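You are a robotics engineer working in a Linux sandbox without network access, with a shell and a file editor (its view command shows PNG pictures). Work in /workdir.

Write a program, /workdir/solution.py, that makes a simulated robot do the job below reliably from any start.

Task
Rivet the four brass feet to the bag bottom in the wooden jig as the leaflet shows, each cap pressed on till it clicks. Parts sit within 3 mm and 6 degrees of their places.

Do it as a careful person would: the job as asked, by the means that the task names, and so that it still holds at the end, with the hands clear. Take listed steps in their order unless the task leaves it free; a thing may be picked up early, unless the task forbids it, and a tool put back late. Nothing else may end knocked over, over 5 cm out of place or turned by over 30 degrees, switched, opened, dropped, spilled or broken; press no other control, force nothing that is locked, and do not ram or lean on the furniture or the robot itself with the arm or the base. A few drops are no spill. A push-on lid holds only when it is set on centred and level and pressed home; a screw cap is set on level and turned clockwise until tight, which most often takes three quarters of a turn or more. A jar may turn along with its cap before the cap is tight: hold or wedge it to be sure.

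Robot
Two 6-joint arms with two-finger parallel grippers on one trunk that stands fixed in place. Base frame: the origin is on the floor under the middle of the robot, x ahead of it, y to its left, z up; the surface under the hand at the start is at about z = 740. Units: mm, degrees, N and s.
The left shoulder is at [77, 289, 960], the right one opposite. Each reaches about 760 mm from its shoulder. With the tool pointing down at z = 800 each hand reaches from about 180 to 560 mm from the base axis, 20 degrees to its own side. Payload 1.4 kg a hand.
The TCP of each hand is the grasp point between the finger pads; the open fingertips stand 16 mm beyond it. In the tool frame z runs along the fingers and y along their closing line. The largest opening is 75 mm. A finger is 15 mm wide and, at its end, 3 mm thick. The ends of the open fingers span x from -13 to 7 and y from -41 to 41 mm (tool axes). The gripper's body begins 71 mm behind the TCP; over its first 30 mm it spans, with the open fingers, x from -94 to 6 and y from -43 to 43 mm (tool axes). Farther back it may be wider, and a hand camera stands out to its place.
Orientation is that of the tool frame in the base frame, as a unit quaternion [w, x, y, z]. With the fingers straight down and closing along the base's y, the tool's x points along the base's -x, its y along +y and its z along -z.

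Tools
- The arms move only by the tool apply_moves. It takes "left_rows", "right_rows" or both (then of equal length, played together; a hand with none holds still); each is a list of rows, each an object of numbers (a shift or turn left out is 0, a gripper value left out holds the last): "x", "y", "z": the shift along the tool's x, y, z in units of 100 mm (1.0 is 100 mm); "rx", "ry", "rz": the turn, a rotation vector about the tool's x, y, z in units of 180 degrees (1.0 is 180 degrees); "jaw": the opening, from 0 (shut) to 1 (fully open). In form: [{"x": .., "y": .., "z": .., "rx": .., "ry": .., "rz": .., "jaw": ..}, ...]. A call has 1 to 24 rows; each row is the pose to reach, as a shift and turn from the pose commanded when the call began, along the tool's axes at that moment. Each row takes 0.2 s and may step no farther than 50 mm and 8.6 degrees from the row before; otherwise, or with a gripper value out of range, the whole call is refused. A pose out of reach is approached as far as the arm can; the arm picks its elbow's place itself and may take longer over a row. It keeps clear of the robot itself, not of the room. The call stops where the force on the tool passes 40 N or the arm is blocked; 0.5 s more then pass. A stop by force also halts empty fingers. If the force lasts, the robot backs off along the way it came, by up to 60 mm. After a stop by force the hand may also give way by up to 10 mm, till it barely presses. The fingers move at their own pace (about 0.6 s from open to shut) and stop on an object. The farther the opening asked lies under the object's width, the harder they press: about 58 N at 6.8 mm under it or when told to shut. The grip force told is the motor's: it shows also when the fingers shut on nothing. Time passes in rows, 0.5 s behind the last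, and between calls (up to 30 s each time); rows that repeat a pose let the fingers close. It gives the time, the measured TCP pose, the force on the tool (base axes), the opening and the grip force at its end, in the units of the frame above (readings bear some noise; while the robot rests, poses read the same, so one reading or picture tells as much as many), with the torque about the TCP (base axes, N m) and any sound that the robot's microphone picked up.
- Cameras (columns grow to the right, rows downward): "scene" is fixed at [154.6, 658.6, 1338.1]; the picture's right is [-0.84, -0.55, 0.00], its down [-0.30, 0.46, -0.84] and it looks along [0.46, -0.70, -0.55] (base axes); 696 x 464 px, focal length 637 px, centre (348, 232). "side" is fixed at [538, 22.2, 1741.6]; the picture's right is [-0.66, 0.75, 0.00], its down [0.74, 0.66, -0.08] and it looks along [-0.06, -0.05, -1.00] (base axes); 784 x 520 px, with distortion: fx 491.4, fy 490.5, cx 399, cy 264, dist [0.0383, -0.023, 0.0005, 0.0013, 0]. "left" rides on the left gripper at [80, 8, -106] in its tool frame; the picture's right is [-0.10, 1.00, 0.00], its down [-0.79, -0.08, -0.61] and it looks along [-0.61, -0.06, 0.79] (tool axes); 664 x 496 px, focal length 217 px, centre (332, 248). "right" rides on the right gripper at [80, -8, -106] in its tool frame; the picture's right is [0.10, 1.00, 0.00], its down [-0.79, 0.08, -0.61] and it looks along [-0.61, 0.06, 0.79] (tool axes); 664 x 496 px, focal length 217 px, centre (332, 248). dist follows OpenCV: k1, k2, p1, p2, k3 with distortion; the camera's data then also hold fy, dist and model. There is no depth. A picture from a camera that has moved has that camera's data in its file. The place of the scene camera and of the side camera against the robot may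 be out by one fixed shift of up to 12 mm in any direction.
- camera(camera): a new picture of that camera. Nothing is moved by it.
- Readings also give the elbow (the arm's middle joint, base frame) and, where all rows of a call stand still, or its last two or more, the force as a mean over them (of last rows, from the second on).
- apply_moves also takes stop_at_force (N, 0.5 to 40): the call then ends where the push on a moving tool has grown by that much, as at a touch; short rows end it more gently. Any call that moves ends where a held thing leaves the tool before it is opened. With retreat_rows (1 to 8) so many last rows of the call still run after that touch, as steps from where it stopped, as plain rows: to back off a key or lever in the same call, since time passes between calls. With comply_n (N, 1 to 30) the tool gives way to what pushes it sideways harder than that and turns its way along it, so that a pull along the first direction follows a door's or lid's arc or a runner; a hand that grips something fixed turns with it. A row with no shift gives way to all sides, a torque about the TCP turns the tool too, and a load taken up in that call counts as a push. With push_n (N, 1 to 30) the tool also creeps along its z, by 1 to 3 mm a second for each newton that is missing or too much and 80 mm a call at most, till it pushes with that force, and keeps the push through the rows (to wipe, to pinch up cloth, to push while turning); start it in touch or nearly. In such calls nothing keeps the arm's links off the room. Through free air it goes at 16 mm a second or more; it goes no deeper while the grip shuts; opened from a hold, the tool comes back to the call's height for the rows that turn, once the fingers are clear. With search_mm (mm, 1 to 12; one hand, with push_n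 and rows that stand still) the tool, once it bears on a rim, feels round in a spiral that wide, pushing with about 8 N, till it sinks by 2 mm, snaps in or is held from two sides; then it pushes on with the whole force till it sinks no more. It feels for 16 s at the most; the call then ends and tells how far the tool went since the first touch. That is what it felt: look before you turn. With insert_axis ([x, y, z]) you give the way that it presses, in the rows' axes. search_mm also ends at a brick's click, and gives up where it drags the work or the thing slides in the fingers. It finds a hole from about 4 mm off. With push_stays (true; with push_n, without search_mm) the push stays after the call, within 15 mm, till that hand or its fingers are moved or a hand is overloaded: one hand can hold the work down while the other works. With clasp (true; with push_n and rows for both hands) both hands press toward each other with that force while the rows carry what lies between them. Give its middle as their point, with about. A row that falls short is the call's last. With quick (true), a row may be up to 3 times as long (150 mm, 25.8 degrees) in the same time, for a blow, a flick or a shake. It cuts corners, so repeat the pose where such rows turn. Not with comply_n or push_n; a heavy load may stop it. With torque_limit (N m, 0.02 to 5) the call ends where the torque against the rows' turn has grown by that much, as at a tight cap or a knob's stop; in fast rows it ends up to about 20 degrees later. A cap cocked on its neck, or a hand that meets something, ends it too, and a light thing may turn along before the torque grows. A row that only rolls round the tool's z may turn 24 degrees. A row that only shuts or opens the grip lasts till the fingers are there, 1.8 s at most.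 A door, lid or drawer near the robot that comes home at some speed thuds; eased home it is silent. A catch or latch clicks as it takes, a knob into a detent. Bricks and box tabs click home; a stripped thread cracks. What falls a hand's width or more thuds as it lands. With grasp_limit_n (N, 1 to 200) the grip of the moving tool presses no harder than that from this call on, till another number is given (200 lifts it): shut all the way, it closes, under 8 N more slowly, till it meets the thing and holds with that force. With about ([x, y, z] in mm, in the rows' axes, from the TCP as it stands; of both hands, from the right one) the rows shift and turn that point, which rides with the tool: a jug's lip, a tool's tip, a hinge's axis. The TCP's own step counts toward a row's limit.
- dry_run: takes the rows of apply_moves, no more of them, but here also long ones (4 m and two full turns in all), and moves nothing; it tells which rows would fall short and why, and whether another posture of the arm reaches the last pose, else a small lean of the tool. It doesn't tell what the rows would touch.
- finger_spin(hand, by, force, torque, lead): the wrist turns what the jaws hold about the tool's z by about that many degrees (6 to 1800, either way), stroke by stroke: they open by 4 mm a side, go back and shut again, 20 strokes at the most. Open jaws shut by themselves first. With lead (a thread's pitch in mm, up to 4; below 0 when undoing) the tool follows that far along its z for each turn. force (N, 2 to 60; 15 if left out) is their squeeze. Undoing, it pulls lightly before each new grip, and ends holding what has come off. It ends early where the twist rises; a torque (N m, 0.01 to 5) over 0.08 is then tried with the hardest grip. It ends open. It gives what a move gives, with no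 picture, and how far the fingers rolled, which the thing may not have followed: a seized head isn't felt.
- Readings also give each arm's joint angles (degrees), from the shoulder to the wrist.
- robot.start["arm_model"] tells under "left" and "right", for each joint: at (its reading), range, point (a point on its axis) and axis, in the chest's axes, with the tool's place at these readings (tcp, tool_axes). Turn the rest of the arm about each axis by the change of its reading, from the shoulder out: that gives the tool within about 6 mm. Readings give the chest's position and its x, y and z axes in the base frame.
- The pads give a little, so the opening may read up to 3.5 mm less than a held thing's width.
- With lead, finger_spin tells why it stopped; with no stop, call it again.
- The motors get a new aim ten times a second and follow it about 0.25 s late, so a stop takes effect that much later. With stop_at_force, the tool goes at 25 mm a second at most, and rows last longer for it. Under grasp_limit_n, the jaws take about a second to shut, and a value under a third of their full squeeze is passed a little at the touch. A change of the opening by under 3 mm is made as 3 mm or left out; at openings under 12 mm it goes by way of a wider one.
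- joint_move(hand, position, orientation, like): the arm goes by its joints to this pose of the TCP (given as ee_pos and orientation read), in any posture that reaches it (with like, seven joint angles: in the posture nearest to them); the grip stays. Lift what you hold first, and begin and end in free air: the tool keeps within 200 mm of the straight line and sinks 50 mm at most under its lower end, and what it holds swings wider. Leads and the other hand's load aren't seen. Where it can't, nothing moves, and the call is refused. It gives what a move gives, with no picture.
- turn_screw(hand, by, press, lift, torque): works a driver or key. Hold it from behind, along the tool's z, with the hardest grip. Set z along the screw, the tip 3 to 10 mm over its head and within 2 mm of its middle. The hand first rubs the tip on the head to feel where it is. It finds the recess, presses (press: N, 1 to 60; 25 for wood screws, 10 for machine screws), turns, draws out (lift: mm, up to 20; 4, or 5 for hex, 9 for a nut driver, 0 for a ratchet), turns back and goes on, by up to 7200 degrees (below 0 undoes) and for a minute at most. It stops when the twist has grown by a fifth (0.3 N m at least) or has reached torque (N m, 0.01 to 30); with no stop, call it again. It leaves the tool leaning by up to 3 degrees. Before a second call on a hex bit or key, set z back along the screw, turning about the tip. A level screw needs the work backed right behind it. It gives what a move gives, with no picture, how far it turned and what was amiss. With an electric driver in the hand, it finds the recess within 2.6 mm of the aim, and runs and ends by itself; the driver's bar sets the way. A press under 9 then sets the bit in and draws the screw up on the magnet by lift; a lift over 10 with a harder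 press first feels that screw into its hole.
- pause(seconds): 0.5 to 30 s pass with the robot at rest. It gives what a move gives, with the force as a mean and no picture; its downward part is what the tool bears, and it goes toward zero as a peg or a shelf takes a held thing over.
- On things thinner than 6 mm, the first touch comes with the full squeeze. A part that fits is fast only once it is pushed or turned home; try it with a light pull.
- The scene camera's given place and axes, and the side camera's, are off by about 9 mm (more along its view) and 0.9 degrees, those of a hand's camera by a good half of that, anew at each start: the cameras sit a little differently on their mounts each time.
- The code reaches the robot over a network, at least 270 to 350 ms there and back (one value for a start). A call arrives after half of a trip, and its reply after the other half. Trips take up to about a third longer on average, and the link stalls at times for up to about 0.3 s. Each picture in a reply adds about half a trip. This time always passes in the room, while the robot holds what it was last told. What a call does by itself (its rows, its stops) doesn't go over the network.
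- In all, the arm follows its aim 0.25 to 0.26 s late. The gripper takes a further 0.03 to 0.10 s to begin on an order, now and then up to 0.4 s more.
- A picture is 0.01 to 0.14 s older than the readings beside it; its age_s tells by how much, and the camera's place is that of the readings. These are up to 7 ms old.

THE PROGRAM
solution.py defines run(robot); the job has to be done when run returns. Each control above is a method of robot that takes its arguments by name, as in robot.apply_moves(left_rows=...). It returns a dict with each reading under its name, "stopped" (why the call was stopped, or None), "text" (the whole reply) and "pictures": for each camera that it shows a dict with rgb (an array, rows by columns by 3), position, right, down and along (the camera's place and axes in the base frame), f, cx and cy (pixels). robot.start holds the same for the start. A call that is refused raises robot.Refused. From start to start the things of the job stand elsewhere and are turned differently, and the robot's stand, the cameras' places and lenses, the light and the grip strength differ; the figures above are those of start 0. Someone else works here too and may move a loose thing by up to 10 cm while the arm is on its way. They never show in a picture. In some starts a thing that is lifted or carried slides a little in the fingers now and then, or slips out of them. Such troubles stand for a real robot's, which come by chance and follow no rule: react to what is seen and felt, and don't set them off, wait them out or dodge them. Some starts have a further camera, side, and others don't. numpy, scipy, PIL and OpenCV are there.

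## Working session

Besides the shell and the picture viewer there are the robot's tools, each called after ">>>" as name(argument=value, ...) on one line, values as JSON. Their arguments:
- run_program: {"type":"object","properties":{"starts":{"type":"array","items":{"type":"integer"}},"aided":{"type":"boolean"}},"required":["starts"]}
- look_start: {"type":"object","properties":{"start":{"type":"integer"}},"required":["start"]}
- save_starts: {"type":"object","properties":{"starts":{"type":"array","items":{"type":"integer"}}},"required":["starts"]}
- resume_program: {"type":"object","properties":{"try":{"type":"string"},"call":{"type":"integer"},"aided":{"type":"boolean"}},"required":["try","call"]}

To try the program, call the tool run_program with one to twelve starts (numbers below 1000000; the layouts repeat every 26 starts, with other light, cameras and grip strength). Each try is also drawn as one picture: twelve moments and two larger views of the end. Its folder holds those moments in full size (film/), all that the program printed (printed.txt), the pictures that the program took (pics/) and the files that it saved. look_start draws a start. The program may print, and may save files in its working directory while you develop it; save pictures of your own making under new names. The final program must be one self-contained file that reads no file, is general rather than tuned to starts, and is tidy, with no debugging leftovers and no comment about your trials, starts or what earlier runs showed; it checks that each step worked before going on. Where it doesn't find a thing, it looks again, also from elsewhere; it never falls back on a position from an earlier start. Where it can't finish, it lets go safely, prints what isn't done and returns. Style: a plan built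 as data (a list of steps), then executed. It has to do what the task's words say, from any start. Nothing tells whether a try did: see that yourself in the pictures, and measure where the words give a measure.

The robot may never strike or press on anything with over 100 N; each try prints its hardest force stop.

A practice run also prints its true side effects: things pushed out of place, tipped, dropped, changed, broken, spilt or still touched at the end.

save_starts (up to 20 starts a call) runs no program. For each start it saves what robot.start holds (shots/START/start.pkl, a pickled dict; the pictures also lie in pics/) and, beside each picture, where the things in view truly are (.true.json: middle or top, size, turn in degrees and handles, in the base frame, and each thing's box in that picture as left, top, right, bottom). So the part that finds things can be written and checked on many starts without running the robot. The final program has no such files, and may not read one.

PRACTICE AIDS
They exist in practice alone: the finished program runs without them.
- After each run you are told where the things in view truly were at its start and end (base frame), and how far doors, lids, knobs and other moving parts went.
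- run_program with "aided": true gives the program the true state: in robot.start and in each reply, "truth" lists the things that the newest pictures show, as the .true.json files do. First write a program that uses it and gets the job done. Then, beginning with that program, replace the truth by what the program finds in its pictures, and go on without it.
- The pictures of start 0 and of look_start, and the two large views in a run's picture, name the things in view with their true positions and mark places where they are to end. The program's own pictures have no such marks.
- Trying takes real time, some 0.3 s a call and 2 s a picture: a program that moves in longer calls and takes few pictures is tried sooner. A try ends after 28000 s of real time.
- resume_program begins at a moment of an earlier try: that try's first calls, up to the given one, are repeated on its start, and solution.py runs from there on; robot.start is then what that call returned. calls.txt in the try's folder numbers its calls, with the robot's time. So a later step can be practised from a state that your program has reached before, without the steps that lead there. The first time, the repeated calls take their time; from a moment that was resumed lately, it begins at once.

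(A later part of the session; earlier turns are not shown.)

View /workdir/v/a.png

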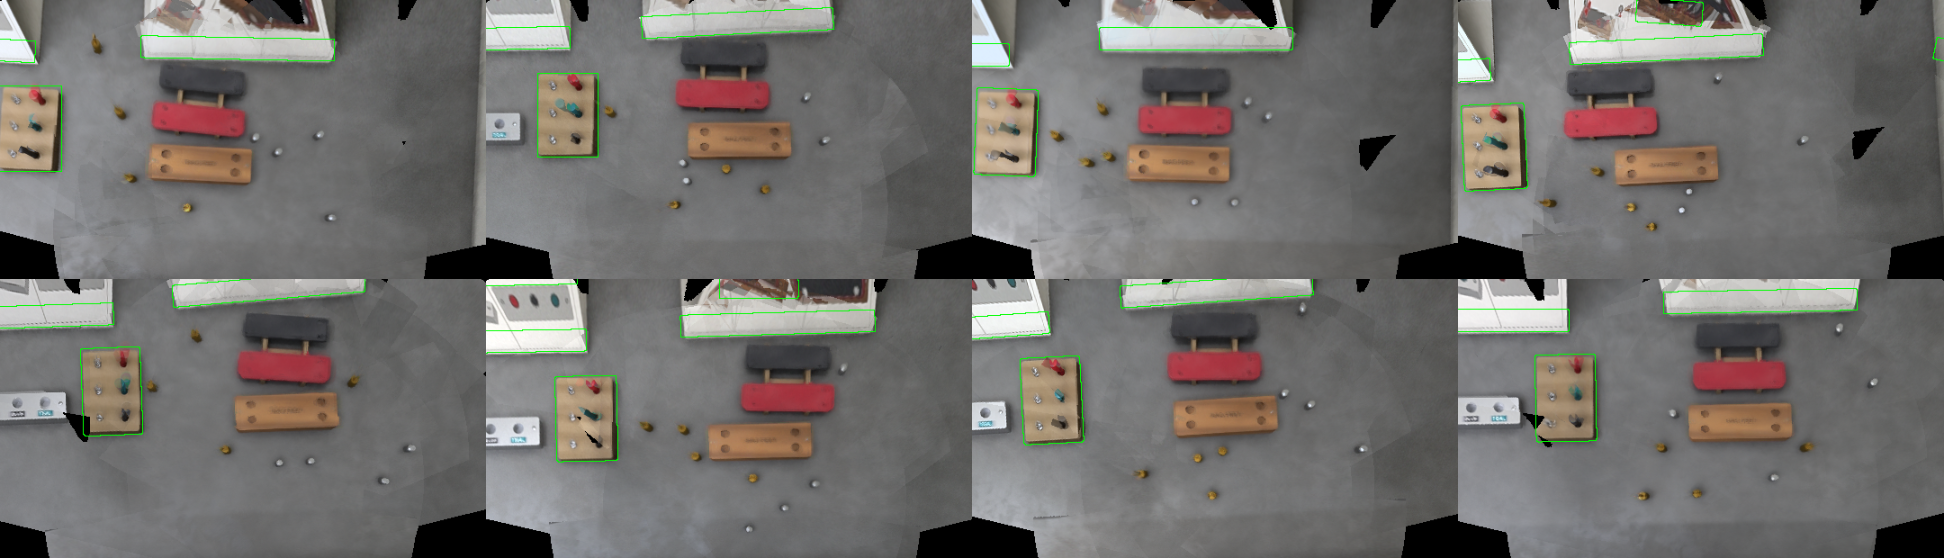

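```bash
cd /workdir; ls; ls src; wc -l src/*.py; cat mk.sh src/mk.sh 2>/dev/null; cat src/kin.py src/vis.py
```

```text
__pycache__
cal1.pkl
cal1.py
cal2.pkl
cal2.py
cal3.py
cal4.pkl
cal4.py
cal5.py
common.py
dev.py
fing.pkl
fing.py
lay.py
ld.py
meas.py
mk.sh
pics
reach.py
replay.py
runs
shots
solution.py
src
start0
sv.py
t1.py
t10.pkl
t10.py
t11.py
t12.py
t13.py
t14.py
t2.py
t3.pkl
t3.py
t4.py
t5.py
t6.py
t7.py
t8.pkl
t8.py
t9.py
v
arm.py
bench.py
gripper.py
kin.py
probe1.py
probe2.py
reach.py
things.py
vis.py
  197 src/arm.py
  189 src/bench.py
   81 src/gripper.py
   87 src/kin.py
   34 src/probe1.py
   31 src/probe2.py
   75 src/reach.py
  202 src/things.py
  227 src/vis.py
 1123 total
#!/bin/bash
# usage: mk.sh extra modules...
cd /workdir; (for m in kin vis things gripper arm bench reach "$@"; do cat src/$m.py; echo; echo; done) | sed -e :a -e '/^\n*$/{$d;N;ba' -e '}' > solution.py; python -m py_compile solution.py && wc -l solution.py
import math

import cv2
import numpy as np
from scipy.spatial.transform import Rotation

UP = np.array([0.0, 0.0, 1.0])
SIDE = {"left": 1.0, "right": -1.0}
SHOULDER_Z, SHOULDER_OUT, UPPER_ARM, FOREARM, FOREARM_BEND, WRIST = 960.0, 20.0, 264.0, 252.23, 13.76, 74.0
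WRIST_TO_TCP = np.array([44.0, 0.0, 166.3])
JOINT_LOW = np.array([-148.0, -88.0, 2.0, -88.0, 2.0, -118.0])
JOINT_HIGH = np.array([173.0, 118.0, 175.0, 88.0, 178.0, 118.0])


def unit(v):
    v = np.asarray(v, float)
    return v / np.linalg.norm(v)


def from_rotvec(v):
    return cv2.Rodrigues(np.radians(np.asarray(v, float)))[0]


def rotvec(R):
    return np.degrees(Rotation.from_matrix(R).as_rotvec())


def rot(axis, degrees):
    return from_rotvec(unit(axis) * degrees)


def heading(degrees):
    return np.array([math.cos(math.radians(degrees)), math.sin(math.radians(degrees)), 0.0])


def arm_base(hand):
    return np.array([60.0, 300.0 * SIDE[hand], SHOULDER_Z])


def arm_points(hand, q):
    """Shoulder, elbow, the two wrist points, the TCP and the tool's axes at joint angles q."""
    s = SIDE[hand]
    out = heading(-s * q[0])
    across = np.array([-out[1], out[0], 0.0])

    def link(angle):
        return math.sin(math.radians(angle)) * out + math.cos(math.radians(angle)) * UP

    shoulder = arm_base(hand) + SHOULDER_OUT * out
    elbow = shoulder + UPPER_ARM * link(q[1])
    wrist = elbow + FOREARM * link(q[1] + q[2] - FOREARM_BEND)
    along, swing = link(q[1] + q[2] + q[3]), link(q[1] + q[2] + q[3] - 90.0)
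    R = rot(s * swing, q[4] - 90.0) @ np.column_stack([-swing, across, along]) @ rot(UP, -s * q[5])
    knuckle = wrist + WRIST * along
    return shoulder, elbow, wrist, knuckle, knuckle + R @ WRIST_TO_TCP, R


def forward(hand, q):
    return arm_points(hand, q)[4:]


def inverse(hand, p, R):
    """Joint angles for a TCP pose (elbow up), or None where it is out of reach."""
    s = SIDE[hand]
    v = p - R @ WRIST_TO_TCP - arm_base(hand)
    azimuth = math.degrees(math.atan2(v[1], v[0]))
    out = heading(azimuth)
    across = np.array([-out[1], out[0], 0.0])
    z = R[:, 2]
    pitch = math.atan2(z @ out, z[2]) % (2 * math.pi)
    r = v @ out - SHOULDER_OUT - WRIST * math.sin(pitch)
    h = v[2] - WRIST * math.cos(pitch)
    c = (r * r + h * h - UPPER_ARM ** 2 - FOREARM ** 2) / (2 * UPPER_ARM * FOREARM)
    if abs(c) > 1:
        return None
    bend = math.acos(c)
    q1 = math.degrees(math.atan2(r, h) - math.atan2(FOREARM * math.sin(bend), UPPER_ARM + FOREARM * c))
    q2 = math.degrees(bend) + FOREARM_BEND
    q4 = 90.0 + s * math.degrees(math.asin(np.clip(z @ across, -1, 1)))
    swing = -math.cos(pitch) * out + math.sin(pitch) * UP
    q5 = -s * math.degrees(math.atan2(swing @ R[:, 1], -swing @ R[:, 0]))
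    return np.array([-s * azimuth, q1, q2, math.degrees(pitch) - q1 - q2, q4, q5])


def tool_axes(yaw, lean=0.0, roll=0.0):
    """Tool looking along the heading yaw, its tip leant ahead by lean and to the left by roll."""
    return rot(UP, yaw) @ rot([1, 0, 0], roll) @ rot([0, 1, 0], -lean) @ np.diag([-1.0, 1.0, -1.0])
TABLE_Z = 740.0
GREY = 110.0
EDGE_NOISE = 1.6


class Pose:
    """A rigid placement: rotation R and position p."""

    def __init__(self, p=(0.0, 0.0, 0.0), R=None):
        self.p = np.array(p, float)
        self.R = np.eye(3) if R is None else np.array(R, float)

    def __matmul__(self, other):
        return Pose(self.p + self.R @ other.p, self.R @ other.R)

    def __call__(self, points):
        return np.asarray(points, float) @ self.R.T + self.p

    def inv(self):
        return Pose(-self.R.T @ self.p, self.R.T)

    def moved(self, shift=(0.0, 0.0, 0.0), turn=None):
        """Shifted, and turned about its own origin, along the outer axes."""
        return Pose(self.p + shift, self.R if turn is None else from_rotvec(turn) @ self.R)

    def offset_to(self, other):
        return np.concatenate([other.p - self.p, rotvec(other.R @ self.R.T)])

    @property
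    def yaw(self):
        return math.degrees(math.atan2(self.R[1, 0], self.R[0, 0]))


def flat_pose(x, y, z, yaw=0.0):
    return Pose((x, y, z), rot(UP, yaw))


class View:
    """A picture with its camera; its colours are scaled so that the table is a neutral grey."""

    def __init__(self, picture, pose=None):
        self.image = np.asarray(picture["rgb"], np.float32)
        self.given = Pose(picture["position"], Rotation.from_matrix(
            np.column_stack([picture["right"], picture["down"], picture["along"]])).as_matrix())
        self.pose = pose or self.given
        self.f = np.array([picture["f"], picture.get("fy", picture["f"])], float)
        self.centre = np.array([picture["cx"] - 0.5, picture["cy"] - 0.5])
        self.dist = np.array(picture["dist"], float) if "dist" in picture else None
        self.hidden = np.zeros(self.image.shape[:2], np.uint8)
        self.slopes = {}

    def balance(self):
        xs, ys = np.meshgrid(np.arange(260.0, 700.0, 8.0), np.arange(-450.0, 330.0, 8.0))
        uv = self.project(np.column_stack([xs.ravel(), ys.ravel(), np.full(xs.size, TABLE_Z)]))
        uv = uv[self.sees(uv)]
        colours = self.sample(uv) if len(uv) > 50 else self.image.reshape(-1, 3)[::50]
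        level = colours.mean(axis=1)
        colours = colours[(np.ptp(colours, axis=1) < 0.35 * level) & (level > 0.7 * np.median(level))]
        if len(colours):
            self.image = self.image * (GREY / np.median(colours, axis=0)).astype(np.float32)
        return self

    def project(self, points, pose=None):
        pose = pose or self.pose
        v = (np.asarray(points, float) - pose.p) @ pose.R
        xy = np.clip(v[..., :2] / np.maximum(v[..., 2:], 1e-3), -20, 20)
        if self.dist is not None:
            k1, k2, p1, p2, k3 = self.dist
            x, y = xy[..., 0], xy[..., 1]
            r2 = x * x + y * y
            gain = np.where(r2 < 1.5, 1 + r2 * (k1 + r2 * (k2 + r2 * k3)), 2.0)
            xy = np.stack([x * gain + 2 * p1 * x * y + p2 * (r2 + 2 * x * x),
                           y * gain + p1 * (r2 + 2 * y * y) + 2 * p2 * x * y], axis=-1)
        return xy * self.f + self.centre

    def sees(self, uv, margin=2):
        h, w = self.hidden.shape
        u, v = np.rint(uv[..., 0]).astype(int), np.rint(uv[..., 1]).astype(int)
        inside = (u >= margin) & (u < w - margin) & (v >= margin) & (v < h - margin)
        return inside & (self.hidden[np.clip(v, 0, h - 1), np.clip(u, 0, w - 1)] == 0)

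    def sample(self, uv, image=None):
        image = self.image if image is None else image
        grid = np.asarray(uv, np.float32)
        grid = grid[:, None] if grid.ndim == 2 else grid
        out = cv2.remap(image, grid[..., 0], grid[..., 1], cv2.INTER_LINEAR, borderMode=cv2.BORDER_REPLICATE)
        return out[:, 0] if np.ndim(uv) == 2 else out

    def edge_scores(self, uv, normal, tint, blur=0.8):
        """For each row of pixels, how well edges with these normals show there (0 to 1)."""
        if blur not in self.slopes:
            smooth = cv2.GaussianBlur(self.image, (0, 0), blur)
            self.slopes[blur] = [np.ascontiguousarray(np.gradient(smooth, axis=axis)) for axis in (1, 0)]
        right, down = (self.sample(uv, slope) for slope in self.slopes[blur])
        across = right * normal[:, :1] + down * normal[:, 1:]
        along = right * normal[:, 1:] - down * normal[:, :1]
        tinted = np.sum(across * tint, axis=2) - np.abs(np.sum(along * tint, axis=2))
        plain = np.sqrt(np.mean(across ** 2, axis=2)) - np.sqrt(np.mean(along ** 2, axis=2))
        strength = np.where(tint.any(axis=1), tinted, plain) * self.sees(uv)
        return np.mean(np.tanh(np.maximum(strength * (1.0 + blur) / 9.0, -0.3)), axis=1)

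    def outline_mask(self, solids, grow=2, pose=None):
        """The pixels covered by the convex hulls of these sets of points."""
        pose = pose or self.pose
        mask = np.zeros_like(self.hidden)
        for points in solids:
            points = points[(points - pose.p) @ pose.R[:, 2] > 5.0]
            if len(points) > 2:
                cv2.fillConvexPoly(mask, cv2.convexHull(np.rint(self.project(points, pose)).astype(np.int32)), 1)
        return cv2.dilate(mask, np.ones((2 * grow + 1,) * 2, np.uint8)) if grow else mask


class Edges:
    """Points on a thing's edges in its own frame, each with a neighbour along the edge and a point on the thing's side of it.

    tint weighs red, green and blue so that the thing stands out; a zero tint takes any contrast."""

    def __init__(self, points, along, inward, tint):
        self.points = np.asarray(points, float).reshape(-1, 3)
        self.along = np.broadcast_to(np.asarray(along, float), self.points.shape)
        self.inward = np.broadcast_to(np.asarray(inward, float), self.points.shape)
        self.tint = np.broadcast_to(np.asarray(tint, float), self.points.shape)

    def __len__(self):
        return len(self.points)

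    def __getitem__(self, keep):
        return Edges(self.points[keep], self.along[keep], self.inward[keep], self.tint[keep])

    def __add__(self, other):
        return Edges(*(np.vstack([getattr(self, k), getattr(other, k)]) for k in ("points", "along", "inward", "tint")))

    def placed(self, pose):
        return Edges(pose(self.points), self.along @ pose.R.T, self.inward @ pose.R.T, self.tint)

    def in_picture(self, view):
        """Pixels of the points, and unit normals that point into the thing."""
        uv = view.project(self.points)
        along = view.project(self.points + 0.1 * self.along) - uv
        normal = along[:, ::-1] * [-1.0, 1.0] / np.maximum(np.linalg.norm(along, axis=1, keepdims=True), 1e-9)
        side = np.sum(normal * (view.project(self.points + 0.1 * self.inward) - uv), axis=1, keepdims=True)
        return uv, normal * np.where(side < 0, -1.0, 1.0)


def edge_strength(view, uv, normal, tint, steps):
    """The contrast across each edge at these pixel offsets along its normal."""
    lines = uv[:, None] + steps[None, :, None] * normal[:, None]
    sideways = normal[:, None, ::-1] * [-0.8, 0.8]
    change = sum(view.sample(lines + 0.7 * normal[:, None] + k * sideways)
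                 - view.sample(lines - 0.7 * normal[:, None] + k * sideways) for k in (-1, 0, 1)) / 3
    tinted = np.einsum("nkc,nc->nk", change, tint)
    return np.where(tint.any(axis=1, keepdims=True), tinted, np.sqrt(np.mean(change ** 2, axis=2)))


def match_edges(view, edges, reach, floor=3.0):
    """For each edge point: pixel, normal, offset to the picture's edge and a weight (0 where there is none)."""
    uv, normal = edges.in_picture(view)
    steps = np.arange(-reach - 0.5, reach + 0.51, 0.5)
    strength = edge_strength(view, uv, normal, edges.tint, steps)
    middle = strength[:, 1:-1]
    peaks = np.where((middle >= strength[:, :-2]) & (middle > strength[:, 2:]), middle, 0.0)
    best = np.argmax(peaks * np.exp(-0.5 * (steps[1:-1] / reach) ** 2), axis=1)
    rows = np.arange(len(uv))
    before, top, after = (strength[rows, best + k] for k in range(3))
    offset = steps[best + 1] + 0.25 * (before - after) / np.minimum(before - 2 * top + after, -1e-6)
    weight = np.clip((peaks[rows, best] - floor) / (2 * floor), 0.0, 1.0)
    return uv, normal, np.where(weight > 0, offset, 0.0), weight


def fit_edges(sights, sigma, reaches, start=None):
    """Adjusts parameters (prior: zero, with spread sigma) till modelled edges lie on the pictures' edges.

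    sights(x) gives a list of (view, edges, pixels): the visible edges for the parameters x, and a
    function that gives their pixels for parameters near x.  Returns the parameters, their
    covariance and the share of edge points that were met."""
    sigma = np.asarray(sigma, float)
    root = np.diag(1 / sigma) if sigma.ndim == 1 else np.linalg.cholesky(np.linalg.inv(sigma)).T
    n = len(root)
    x = np.zeros(n) if start is None else np.array(start, float)
    information, share = root.T @ root, 0.0
    for reach in reaches:
        slopes, offsets, weights = [], [], []
        for view, edges, pixels in sights(x):
            if len(edges):
                uv, normal, offset, weight = match_edges(view, edges, reach)
                slopes.append(np.column_stack([np.sum((pixels(x + 0.01 * e) - uv) * normal, axis=1) / 0.01 for e in np.eye(n)]))
                offsets.append(offset)
                weights.append(weight)
        if not slopes:
            return x, np.linalg.inv(root.T @ root), 0.0
        J, offset, weight = np.vstack(slopes), np.concatenate(offsets), np.concatenate(weights)
        step = np.zeros(n)
        for scale in np.geomspace(reach, max(0.5, reach / 5), 6):
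            w = weight / (1 + ((offset - J @ step) / scale) ** 2) ** 2 / EDGE_NOISE ** 2
            information = J.T @ (J * w[:, None]) + root.T @ root
            step = np.linalg.solve(information, J.T @ (w * offset) - root.T @ root @ x)
        x = x + step
        share = float(np.mean((weight > 0) & (np.abs(offset - J @ step) < 1.0)))
    return x, np.linalg.inv(information), share


def ring(radius, count, centre=(0.0, 0.0, 0.0)):
    """Points of a level circle, and its outward normals."""
    a = np.linspace(0, 2 * np.pi, count, endpoint=False)
    out = np.column_stack([np.cos(a), np.sin(a), np.zeros(count)])
    return centre + radius * out, out


def rounded_outline(length, width, radius, step=3.0):
    """Points round a level rectangle with rounded corners, and its outward normals."""
    a, b = length / 2 - radius, width / 2 - radius
    points, normals = [], []
    for s in (1.0, -1.0):
        for x in np.linspace(-a, a, int(2 * a / step)):
            points.append((x, s * width / 2, 0.0))
            normals.append((0.0, s, 0.0))
        for y in np.linspace(-b, b, int(3 * b / step)):
            points.append((s * length / 2, y, 0.0))
            normals.append((s, 0.0, 0.0))
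    for out in (heading(angle) for angle in range(15, 360, 30)):
        points.append(np.sign(out) * [a, b, 0.0] + radius * out)
        normals.append(out)
    return np.array(points), np.array(normals)


def level_edges(points, inward, tint):
    return Edges(points, np.cross(UP, inward), inward, tint)
```

```bash
cd /workdir/src; cat things.py gripper.py
```

```text
ANY, DARK, BRIGHT = (0.0, 0.0, 0.0), (-0.33, -0.33, -0.33), (0.33, 0.33, 0.33)
WOOD, RED, BRASS, GOLD = (0.55, 0.0, -1.0), (0.5, -0.9, 0.0), (0.0, 0.4, -0.9), (0.4, 0.3, -0.55)
HOLES = np.array([(x, y, 0.0) for y in (16.0, -16.0) for x in (75.0, -75.0)])


class Slab:
    """An upright prism whose outline is a rounded rectangle or a circle."""

    def __init__(self, length, width, radius, bottom, top, x=0.0, y=0.0):
        self.half, self.radius = np.array([length, width]) / 2, radius
        self.bottom, self.top, self.at = bottom, top, np.array([x, y, 0.0])
        self.outline, self.out = ring(radius, 12 + 2 * int(radius)) if length == 2 * radius else rounded_outline(length, width, radius)
        self.outline = self.outline + self.at

    def distance(self, points):
        flat = np.abs(points[..., :2] - self.at[:2]) - self.half + self.radius
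        across = np.linalg.norm(np.maximum(flat, 0), axis=-1) + np.minimum(flat.max(axis=-1), 0) - self.radius
        along = np.maximum(self.bottom - points[..., 2], points[..., 2] - self.top)
        return np.hypot(np.maximum(across, 0), np.maximum(along, 0)) + np.minimum(np.maximum(across, along), 0)

    def corners(self):
        return np.vstack([self.outline + UP * self.bottom, self.outline + UP * self.top])

    def facing(self, eye):
        """How squarely the wall at each outline point faces the eye."""
        sight = eye - self.outline - UP * self.top
        return np.sum(sight * self.out, axis=1) / np.linalg.norm(sight, axis=1)

    def silhouette(self, eye, tint):
        wall, along = self.facing(eye) > 0, np.cross(UP, self.out)
        top = Edges(self.outline + UP * self.top, along, np.where(wall[:, None], -UP, -self.out), tint)
        bottom = Edges(self.outline + UP * self.bottom, along, np.where(wall[:, None], UP, -self.out), tint)
        return top[wall != (eye[2] > self.top)] + bottom[wall != (eye[2] < self.bottom)]

    def flanks(self, eye, tint):
        """The two lines at which a round slab's wall turns out of sight."""
        range_ = max(np.linalg.norm(eye[:2]), self.radius)
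        heights = np.arange(self.bottom + 1.5, self.top - 1.0, 1.5 * np.linalg.norm(eye) / range_)[range_ > 0.4 * abs(eye[2])].ravel()
        outs = [heading(math.degrees(math.atan2(eye[1], eye[0]) + side * math.acos(self.radius / range_))) for side in (1, -1)]
        left, right = (Edges(self.radius * out + np.outer(heights, UP), UP, -out, tint) for out in outs)
        return left + right


def disc(radius, bottom, top):
    return Slab(2 * radius, 2 * radius, radius, bottom, top)


class Thing:
    """Something on the table: slabs at a pose."""
    slabs = ()

    def __init__(self, pose, slabs=None):
        self.pose = pose
        self.slabs = slabs or self.slabs
        self.hull = np.vstack([slab.corners() for slab in self.slabs])
        self.extent = np.linalg.norm(self.hull, axis=1).max()

    def distance(self, points, pose=None):
        local = (pose or self.pose).inv()(points)
        return np.min([slab.distance(local) for slab in self.slabs], axis=0)

    @property
    def tilt(self):
        return math.degrees(math.acos(np.clip(self.pose.R[2, 2], -1, 1)))


class Jig(Thing):
    """Its origin is the middle of its top."""
    name, height, pocket_depth = "jig", 16.0, 5.0
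    slabs = (Slab(220.1, 75.7, 5.0, 1.0 - height, 0.0),)

    def edges(self, eye):
        slab = self.slabs[0]
        facing = slab.facing(eye)
        edges = slab.silhouette(eye, WOOD) + level_edges(slab.outline, -slab.out, BRIGHT)[facing > 0.3]
        for hole in HOLES:
            edges = edges + level_edges(*ring(9.36, 24, hole), BRIGHT)
        return edges


class Plate(Thing):
    """Its origin is the middle of its underside."""

    def edges(self, eye):
        edges = self.outline_edges(eye)
        for hole in HOLES:
            edges = edges + level_edges(*ring(3.6, 10, hole + UP * self.height), self.hole_tint)
        return edges


class Panel(Plate):
    name, width, height, hole_tint = "red panel", 57.6, 3.0, (0.6, 0.0, 0.0)
    slabs = (Slab(199.4, 57.2, 12.3, 0.0, height),)

    def outline_edges(self, eye):
        return self.slabs[0].silhouette(eye, RED)


class Stiffener(Plate):
    name, width, height, hole_tint = "stiffener", 49.6, 4.0, ANY
    slabs = (Slab(183.2, 49.4, 7.0, 0.0, height),)

    def outline_edges(self, eye):
        slab = self.slabs[0]
        top, facing = slab.outline + UP * self.height, slab.facing(eye)
        return level_edges(top, -slab.out, BRIGHT)[facing > 0.25] + level_edges(top, -slab.out, ANY)[facing < 0.05]


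class Rest(Thing):
    """The two rails and the bar that carry the plates; its origin is the middle of its top."""
    slabs = (Slab(10.0, 150.0, 1.0, -14.0, 0.0, x=-45.0), Slab(10.0, 150.0, 1.0, -14.0, 0.0, x=45.0), Slab(90.0, 10.0, 1.0, -14.0, -8.0))


class Foot(Thing):
    """Its origin is the middle of its sole."""
    name, shoulder, height = "foot", 14.0, 29.0
    slabs = (disc(9.0, 0.0, shoulder), disc(3.0, shoulder, height))
    sole, shaft = disc(8.6, 1.2, shoulder), disc(2.9, shoulder, height - 2.0)

    def edges(self, eye):
        body, post = self.slabs
        rays = unit(eye) * np.arange(1.5, 30.0, 2.0)[:, None]
        edges = Edges(self.sole.outline + UP * self.sole.bottom, np.cross(UP, self.sole.out), UP, BRASS)[self.sole.facing(eye) > 0.3]
        if eye[2] > self.shoulder:
            edges = edges + level_edges(body.outline + UP * self.shoulder, -body.out, GOLD)
        edges = edges + body.flanks(eye, BRASS)
        edges = edges[post.distance(edges.points[:, None] + rays).min(axis=1) > 0.7]
        shaft = self.shaft.flanks(eye, BRASS)
        return edges + shaft[body.distance(shaft.points[:, None] + np.vstack([rays, -rays])).min(axis=1) > 0.7]


class Cap(Thing):
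    """Its origin is the middle of its mouth."""
    name, height = "cap", 12.0
    slabs = (disc(7.9, 0.2, 9.5), disc(6.0, 9.5, height + 0.1))

    def edges(self, eye):
        body, crown = self.slabs
        facing = body.facing(eye)
        edges = body.flanks(eye, ANY) + level_edges(body.outline + UP * body.top, -body.out, ANY)[facing > -0.25]
        edges = edges + level_edges(body.outline + UP * body.bottom, -body.out, ANY)[(facing > 0.3) | (eye[2] < 0.0)]
        return edges + level_edges(crown.outline + UP * crown.top, -crown.out, ANY)[np.full(len(crown.out), eye[2] > self.height)]


def unhidden(points, eye, things):
    """Which points have none of these things at them or in front of them."""
    clear = np.ones(len(points), bool)
    sight = eye - points
    sight /= np.linalg.norm(sight, axis=1, keepdims=True)
    for thing in things:
        ahead = np.maximum(np.sum((thing.pose.p - points) * sight, axis=1), 0.0)
        near = clear & (np.linalg.norm(points + ahead[:, None] * sight - thing.pose.p, axis=1) < thing.extent + 2.0)
        depth = np.full(near.sum(), 1.0)
        for _ in range(12 if near.any() else 0):
            gap = thing.distance(points[near] + depth[:, None] * sight[near])
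            clear[near] &= gap > np.minimum(0.25 * depth - 0.5, 1.0)
            depth += np.maximum(gap, 1.0)
    return clear


def visible_edges(view, thing, others, pose=None):
    """The edges of a thing that the view shows, in the thing's own frame."""
    pose = pose or thing.pose
    edges = thing.edges(pose.inv()(view.pose.p))
    edges = edges[view.sees(view.project(pose(edges.points)))]
    return edges[unhidden(pose(edges.points), view.pose.p, [other for other in others if other is not thing])]


def fit_thing(views, thing, base, others, sigma, reaches, start=None):
    """The pose near base at which the thing's edges lie on those of the views, the share met and how many there were."""
    count = [0]

    def sights(x):
        pose = base.moved(x[:3], x[3:])
        seen = [(view, visible_edges(view, thing, others, pose)) for view in views]
        count[0] = sum(len(edges) for _, edges in seen)
        return [(view, edges.placed(pose), lambda y, v=view, e=edges: v.project(base.moved(y[:3], y[3:])(e.points)))
                for view, edges in seen]

    x, _, share = fit_edges(sights, sigma, reaches, start)
    return base.moved(x[:3], x[3:]), share, count[0]


def shift_scores(view, thing, pose, shifts, blur=0.8):
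    """How well the view shows the thing's edges at each of these shifts of a pose (0 to 1)."""
    edges = thing.edges(pose.inv()(view.pose.p)).placed(pose)
    edges = edges[::1 + len(edges) // 100]
    return view.edge_scores(view.project(edges.points + shifts[:, None]), edges.in_picture(view)[1], edges.tint, blur)


def best_pose(views, thing, poses, shifts, blur=0.8):
    """Of these poses, each with these shifts, the one at which the views show the thing best, and how well."""
    scores = np.array([np.mean([shift_scores(view, thing, pose, shifts, blur) for view in views], axis=0) for pose in poses])
    k, j = np.unravel_index(scores.argmax(), scores.shape)
    return poses[k].moved(shifts[j]), float(scores[k, j])


def grid(reach, step, axes=np.eye(3)[:2]):
    """Shifts over a disc of the plane of two axes."""
    ticks = np.arange(-int(reach / step), int(reach / step) + 1) * step
    plane = np.stack(np.meshgrid(ticks, ticks), axis=-1).reshape(-1, 2)
    return plane[np.linalg.norm(plane, axis=1) <= reach] @ axes
FULL_OPENING = 75.0
FINGER_FRONT, FINGER_TIP = 6.2, 16.0
FINGER_Z = np.array([16.0, 13.5, 8.0, 0.0, -9.0, -16.0, -24.0, -32.0, -42.0, -62.0])
FINGER_THICK = np.array([2.8, 3.4, 4.6, 6.1, 7.7, 10.4, 13.7, 17.1, 21.3, 22.0])
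FINGER_BACK = np.array([-5.0, -8.0, -13.6, -21.4, -29.2, -35.4, -42.4, -49.1, -58.5, -80.0])


def finger_profile(z, values):
    return np.interp(-np.asarray(z, float), -FINGER_Z, values)


def box_points(low, high, step):
    ticks = [np.linspace(a, b, 2 + int((b - a) / step)) for a, b in zip(low, high)]
    points = np.stack(np.meshgrid(*ticks), axis=-1).reshape(-1, 3)
    return points[np.any((points == low) | (points == high), axis=1)]


def finger_points():
    """Points on a finger whose pad lies in the plane y = 0."""
    points = []
    for z in np.concatenate([np.arange(16.0, -20.0, -3.0), np.arange(-20.0, -63.0, -6.0)]):
        back, thick = finger_profile(z, FINGER_BACK), finger_profile(z, FINGER_THICK)
        for share in np.linspace(0.0, 1.0, int(min((FINGER_FRONT - back) / 3.0, 8.0)) + 1):
            x = FINGER_FRONT + share * (back - FINGER_FRONT)
            points += [(x, 0.0, z), (x, thick + share * (3.0 - thick) * 0.7, z)]
        points += [(FINGER_FRONT, y, z) for y in np.arange(4.0, thick - 2.0, 4.0)]
    return np.array(points)


FINGER = finger_points()
HEEL = box_points((-100.0, 0.0, -72.0), (FINGER_FRONT, 22.0, -62.0), 12.0)
PALM = box_points((-94.0, -43.0, -101.0), (6.0, 43.0, -71.0), 12.0)
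RACK = box_points((-10.0, -38.0, -71.0), (6.0, 38.0, -54.0), 12.0)
MOTOR = np.vstack([ring(33.0, 16, (-44.0, 0.0, z))[0] for z in (-101.0, -130.0, -160.0, -200.0)])
CAMERA_BOOM = np.vstack([np.array([92.0, 0.0, -122.0]) + box_points((-1.0,) * 3, (1.0,) * 3, 1.0) @ rot([0, 1, 0], 38.0) * 13.0,
                         np.linspace((0.0, 0.0, -140.0), (80.0, 0.0, -120.0), 8)])


def gripper_solids(opening):
    """The gripper as convex sets of points in the tool frame."""
    apart = np.array([0.0, opening / 2, 0.0])
    moving = (FINGER[FINGER[:, 2] >= -11.0], FINGER[FINGER[:, 2] <= -11.0], HEEL)
    return [(part + apart) * (1.0, side, 1.0) for part in moving for side in (1.0, -1.0)] + [RACK, PALM, MOTOR]


def gripper_points(opening):
    return np.vstack(gripper_solids(opening) + [CAMERA_BOOM])


def finger_edges(opening):
    """The fingers' outline as the hand's camera sees it."""
    def front(z):
        return np.column_stack([np.full(len(z), 6.0), opening / 2 + finger_profile(z, FINGER_THICK), z])

    def back(z):
        return np.column_stack([finger_profile(z, FINGER_BACK), opening / 2 + np.interp(-z, (-11, 0, 32), (0.23, 0.66, 2.42)), z])

    edges = Edges([(6.4, opening / 2 + y, FINGER_TIP) for y in (0.8, 1.0, 1.2)], (0, 1, 0), -UP, DARK)
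    for line, z, inward in ((front, np.linspace(13, -41, 36), -1.0), (back, np.linspace(10, -31, 20), 1.0)):
        edges = edges + Edges(line(z), line(z - 0.3) - line(z + 0.3), (0.0, inward, 0.0), DARK)
    return edges + edges.placed(Pose(R=np.diag([1.0, -1.0, 1.0])))


def fit_mount(picture, given, opening):
    """Where the camera sits on the gripper, from the open fingers in its picture: pose, covariance and share of edges met."""
    view, edges = View(picture), finger_edges(opening)
    view.image = 60.0 * np.log(view.image + 15.0)

    def sights(x):
        view.pose = given.moved(x[:3], x[3:])
        return [(view, edges, lambda y: view.project(edges.points, given.moved(y[:3], y[3:])))]

    fits = []
    for depth in (-16.0, -8.0, 0.0, 8.0, 16.0):
        view.pose = given.moved(depth * given.R[:, 2])
        shifts = grid(16.0, 0.6, given.R.T[:2])
        scores = view.edge_scores(view.project(edges.points + shifts[:, None]), edges.in_picture(view)[1], edges.tint)
        start = np.concatenate([depth * given.R[:, 2] - shifts[scores.argmax()], np.zeros(3)])
        fits.append(fit_edges(sights, (5.0, 5.0, 5.0, 0.4, 0.4, 0.4), (6, 4, 3, 2), start))
    x, covariance, share = max(fits, key=lambda fit: fit[2])
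    return given.moved(x[:3], x[3:]), covariance, share
```

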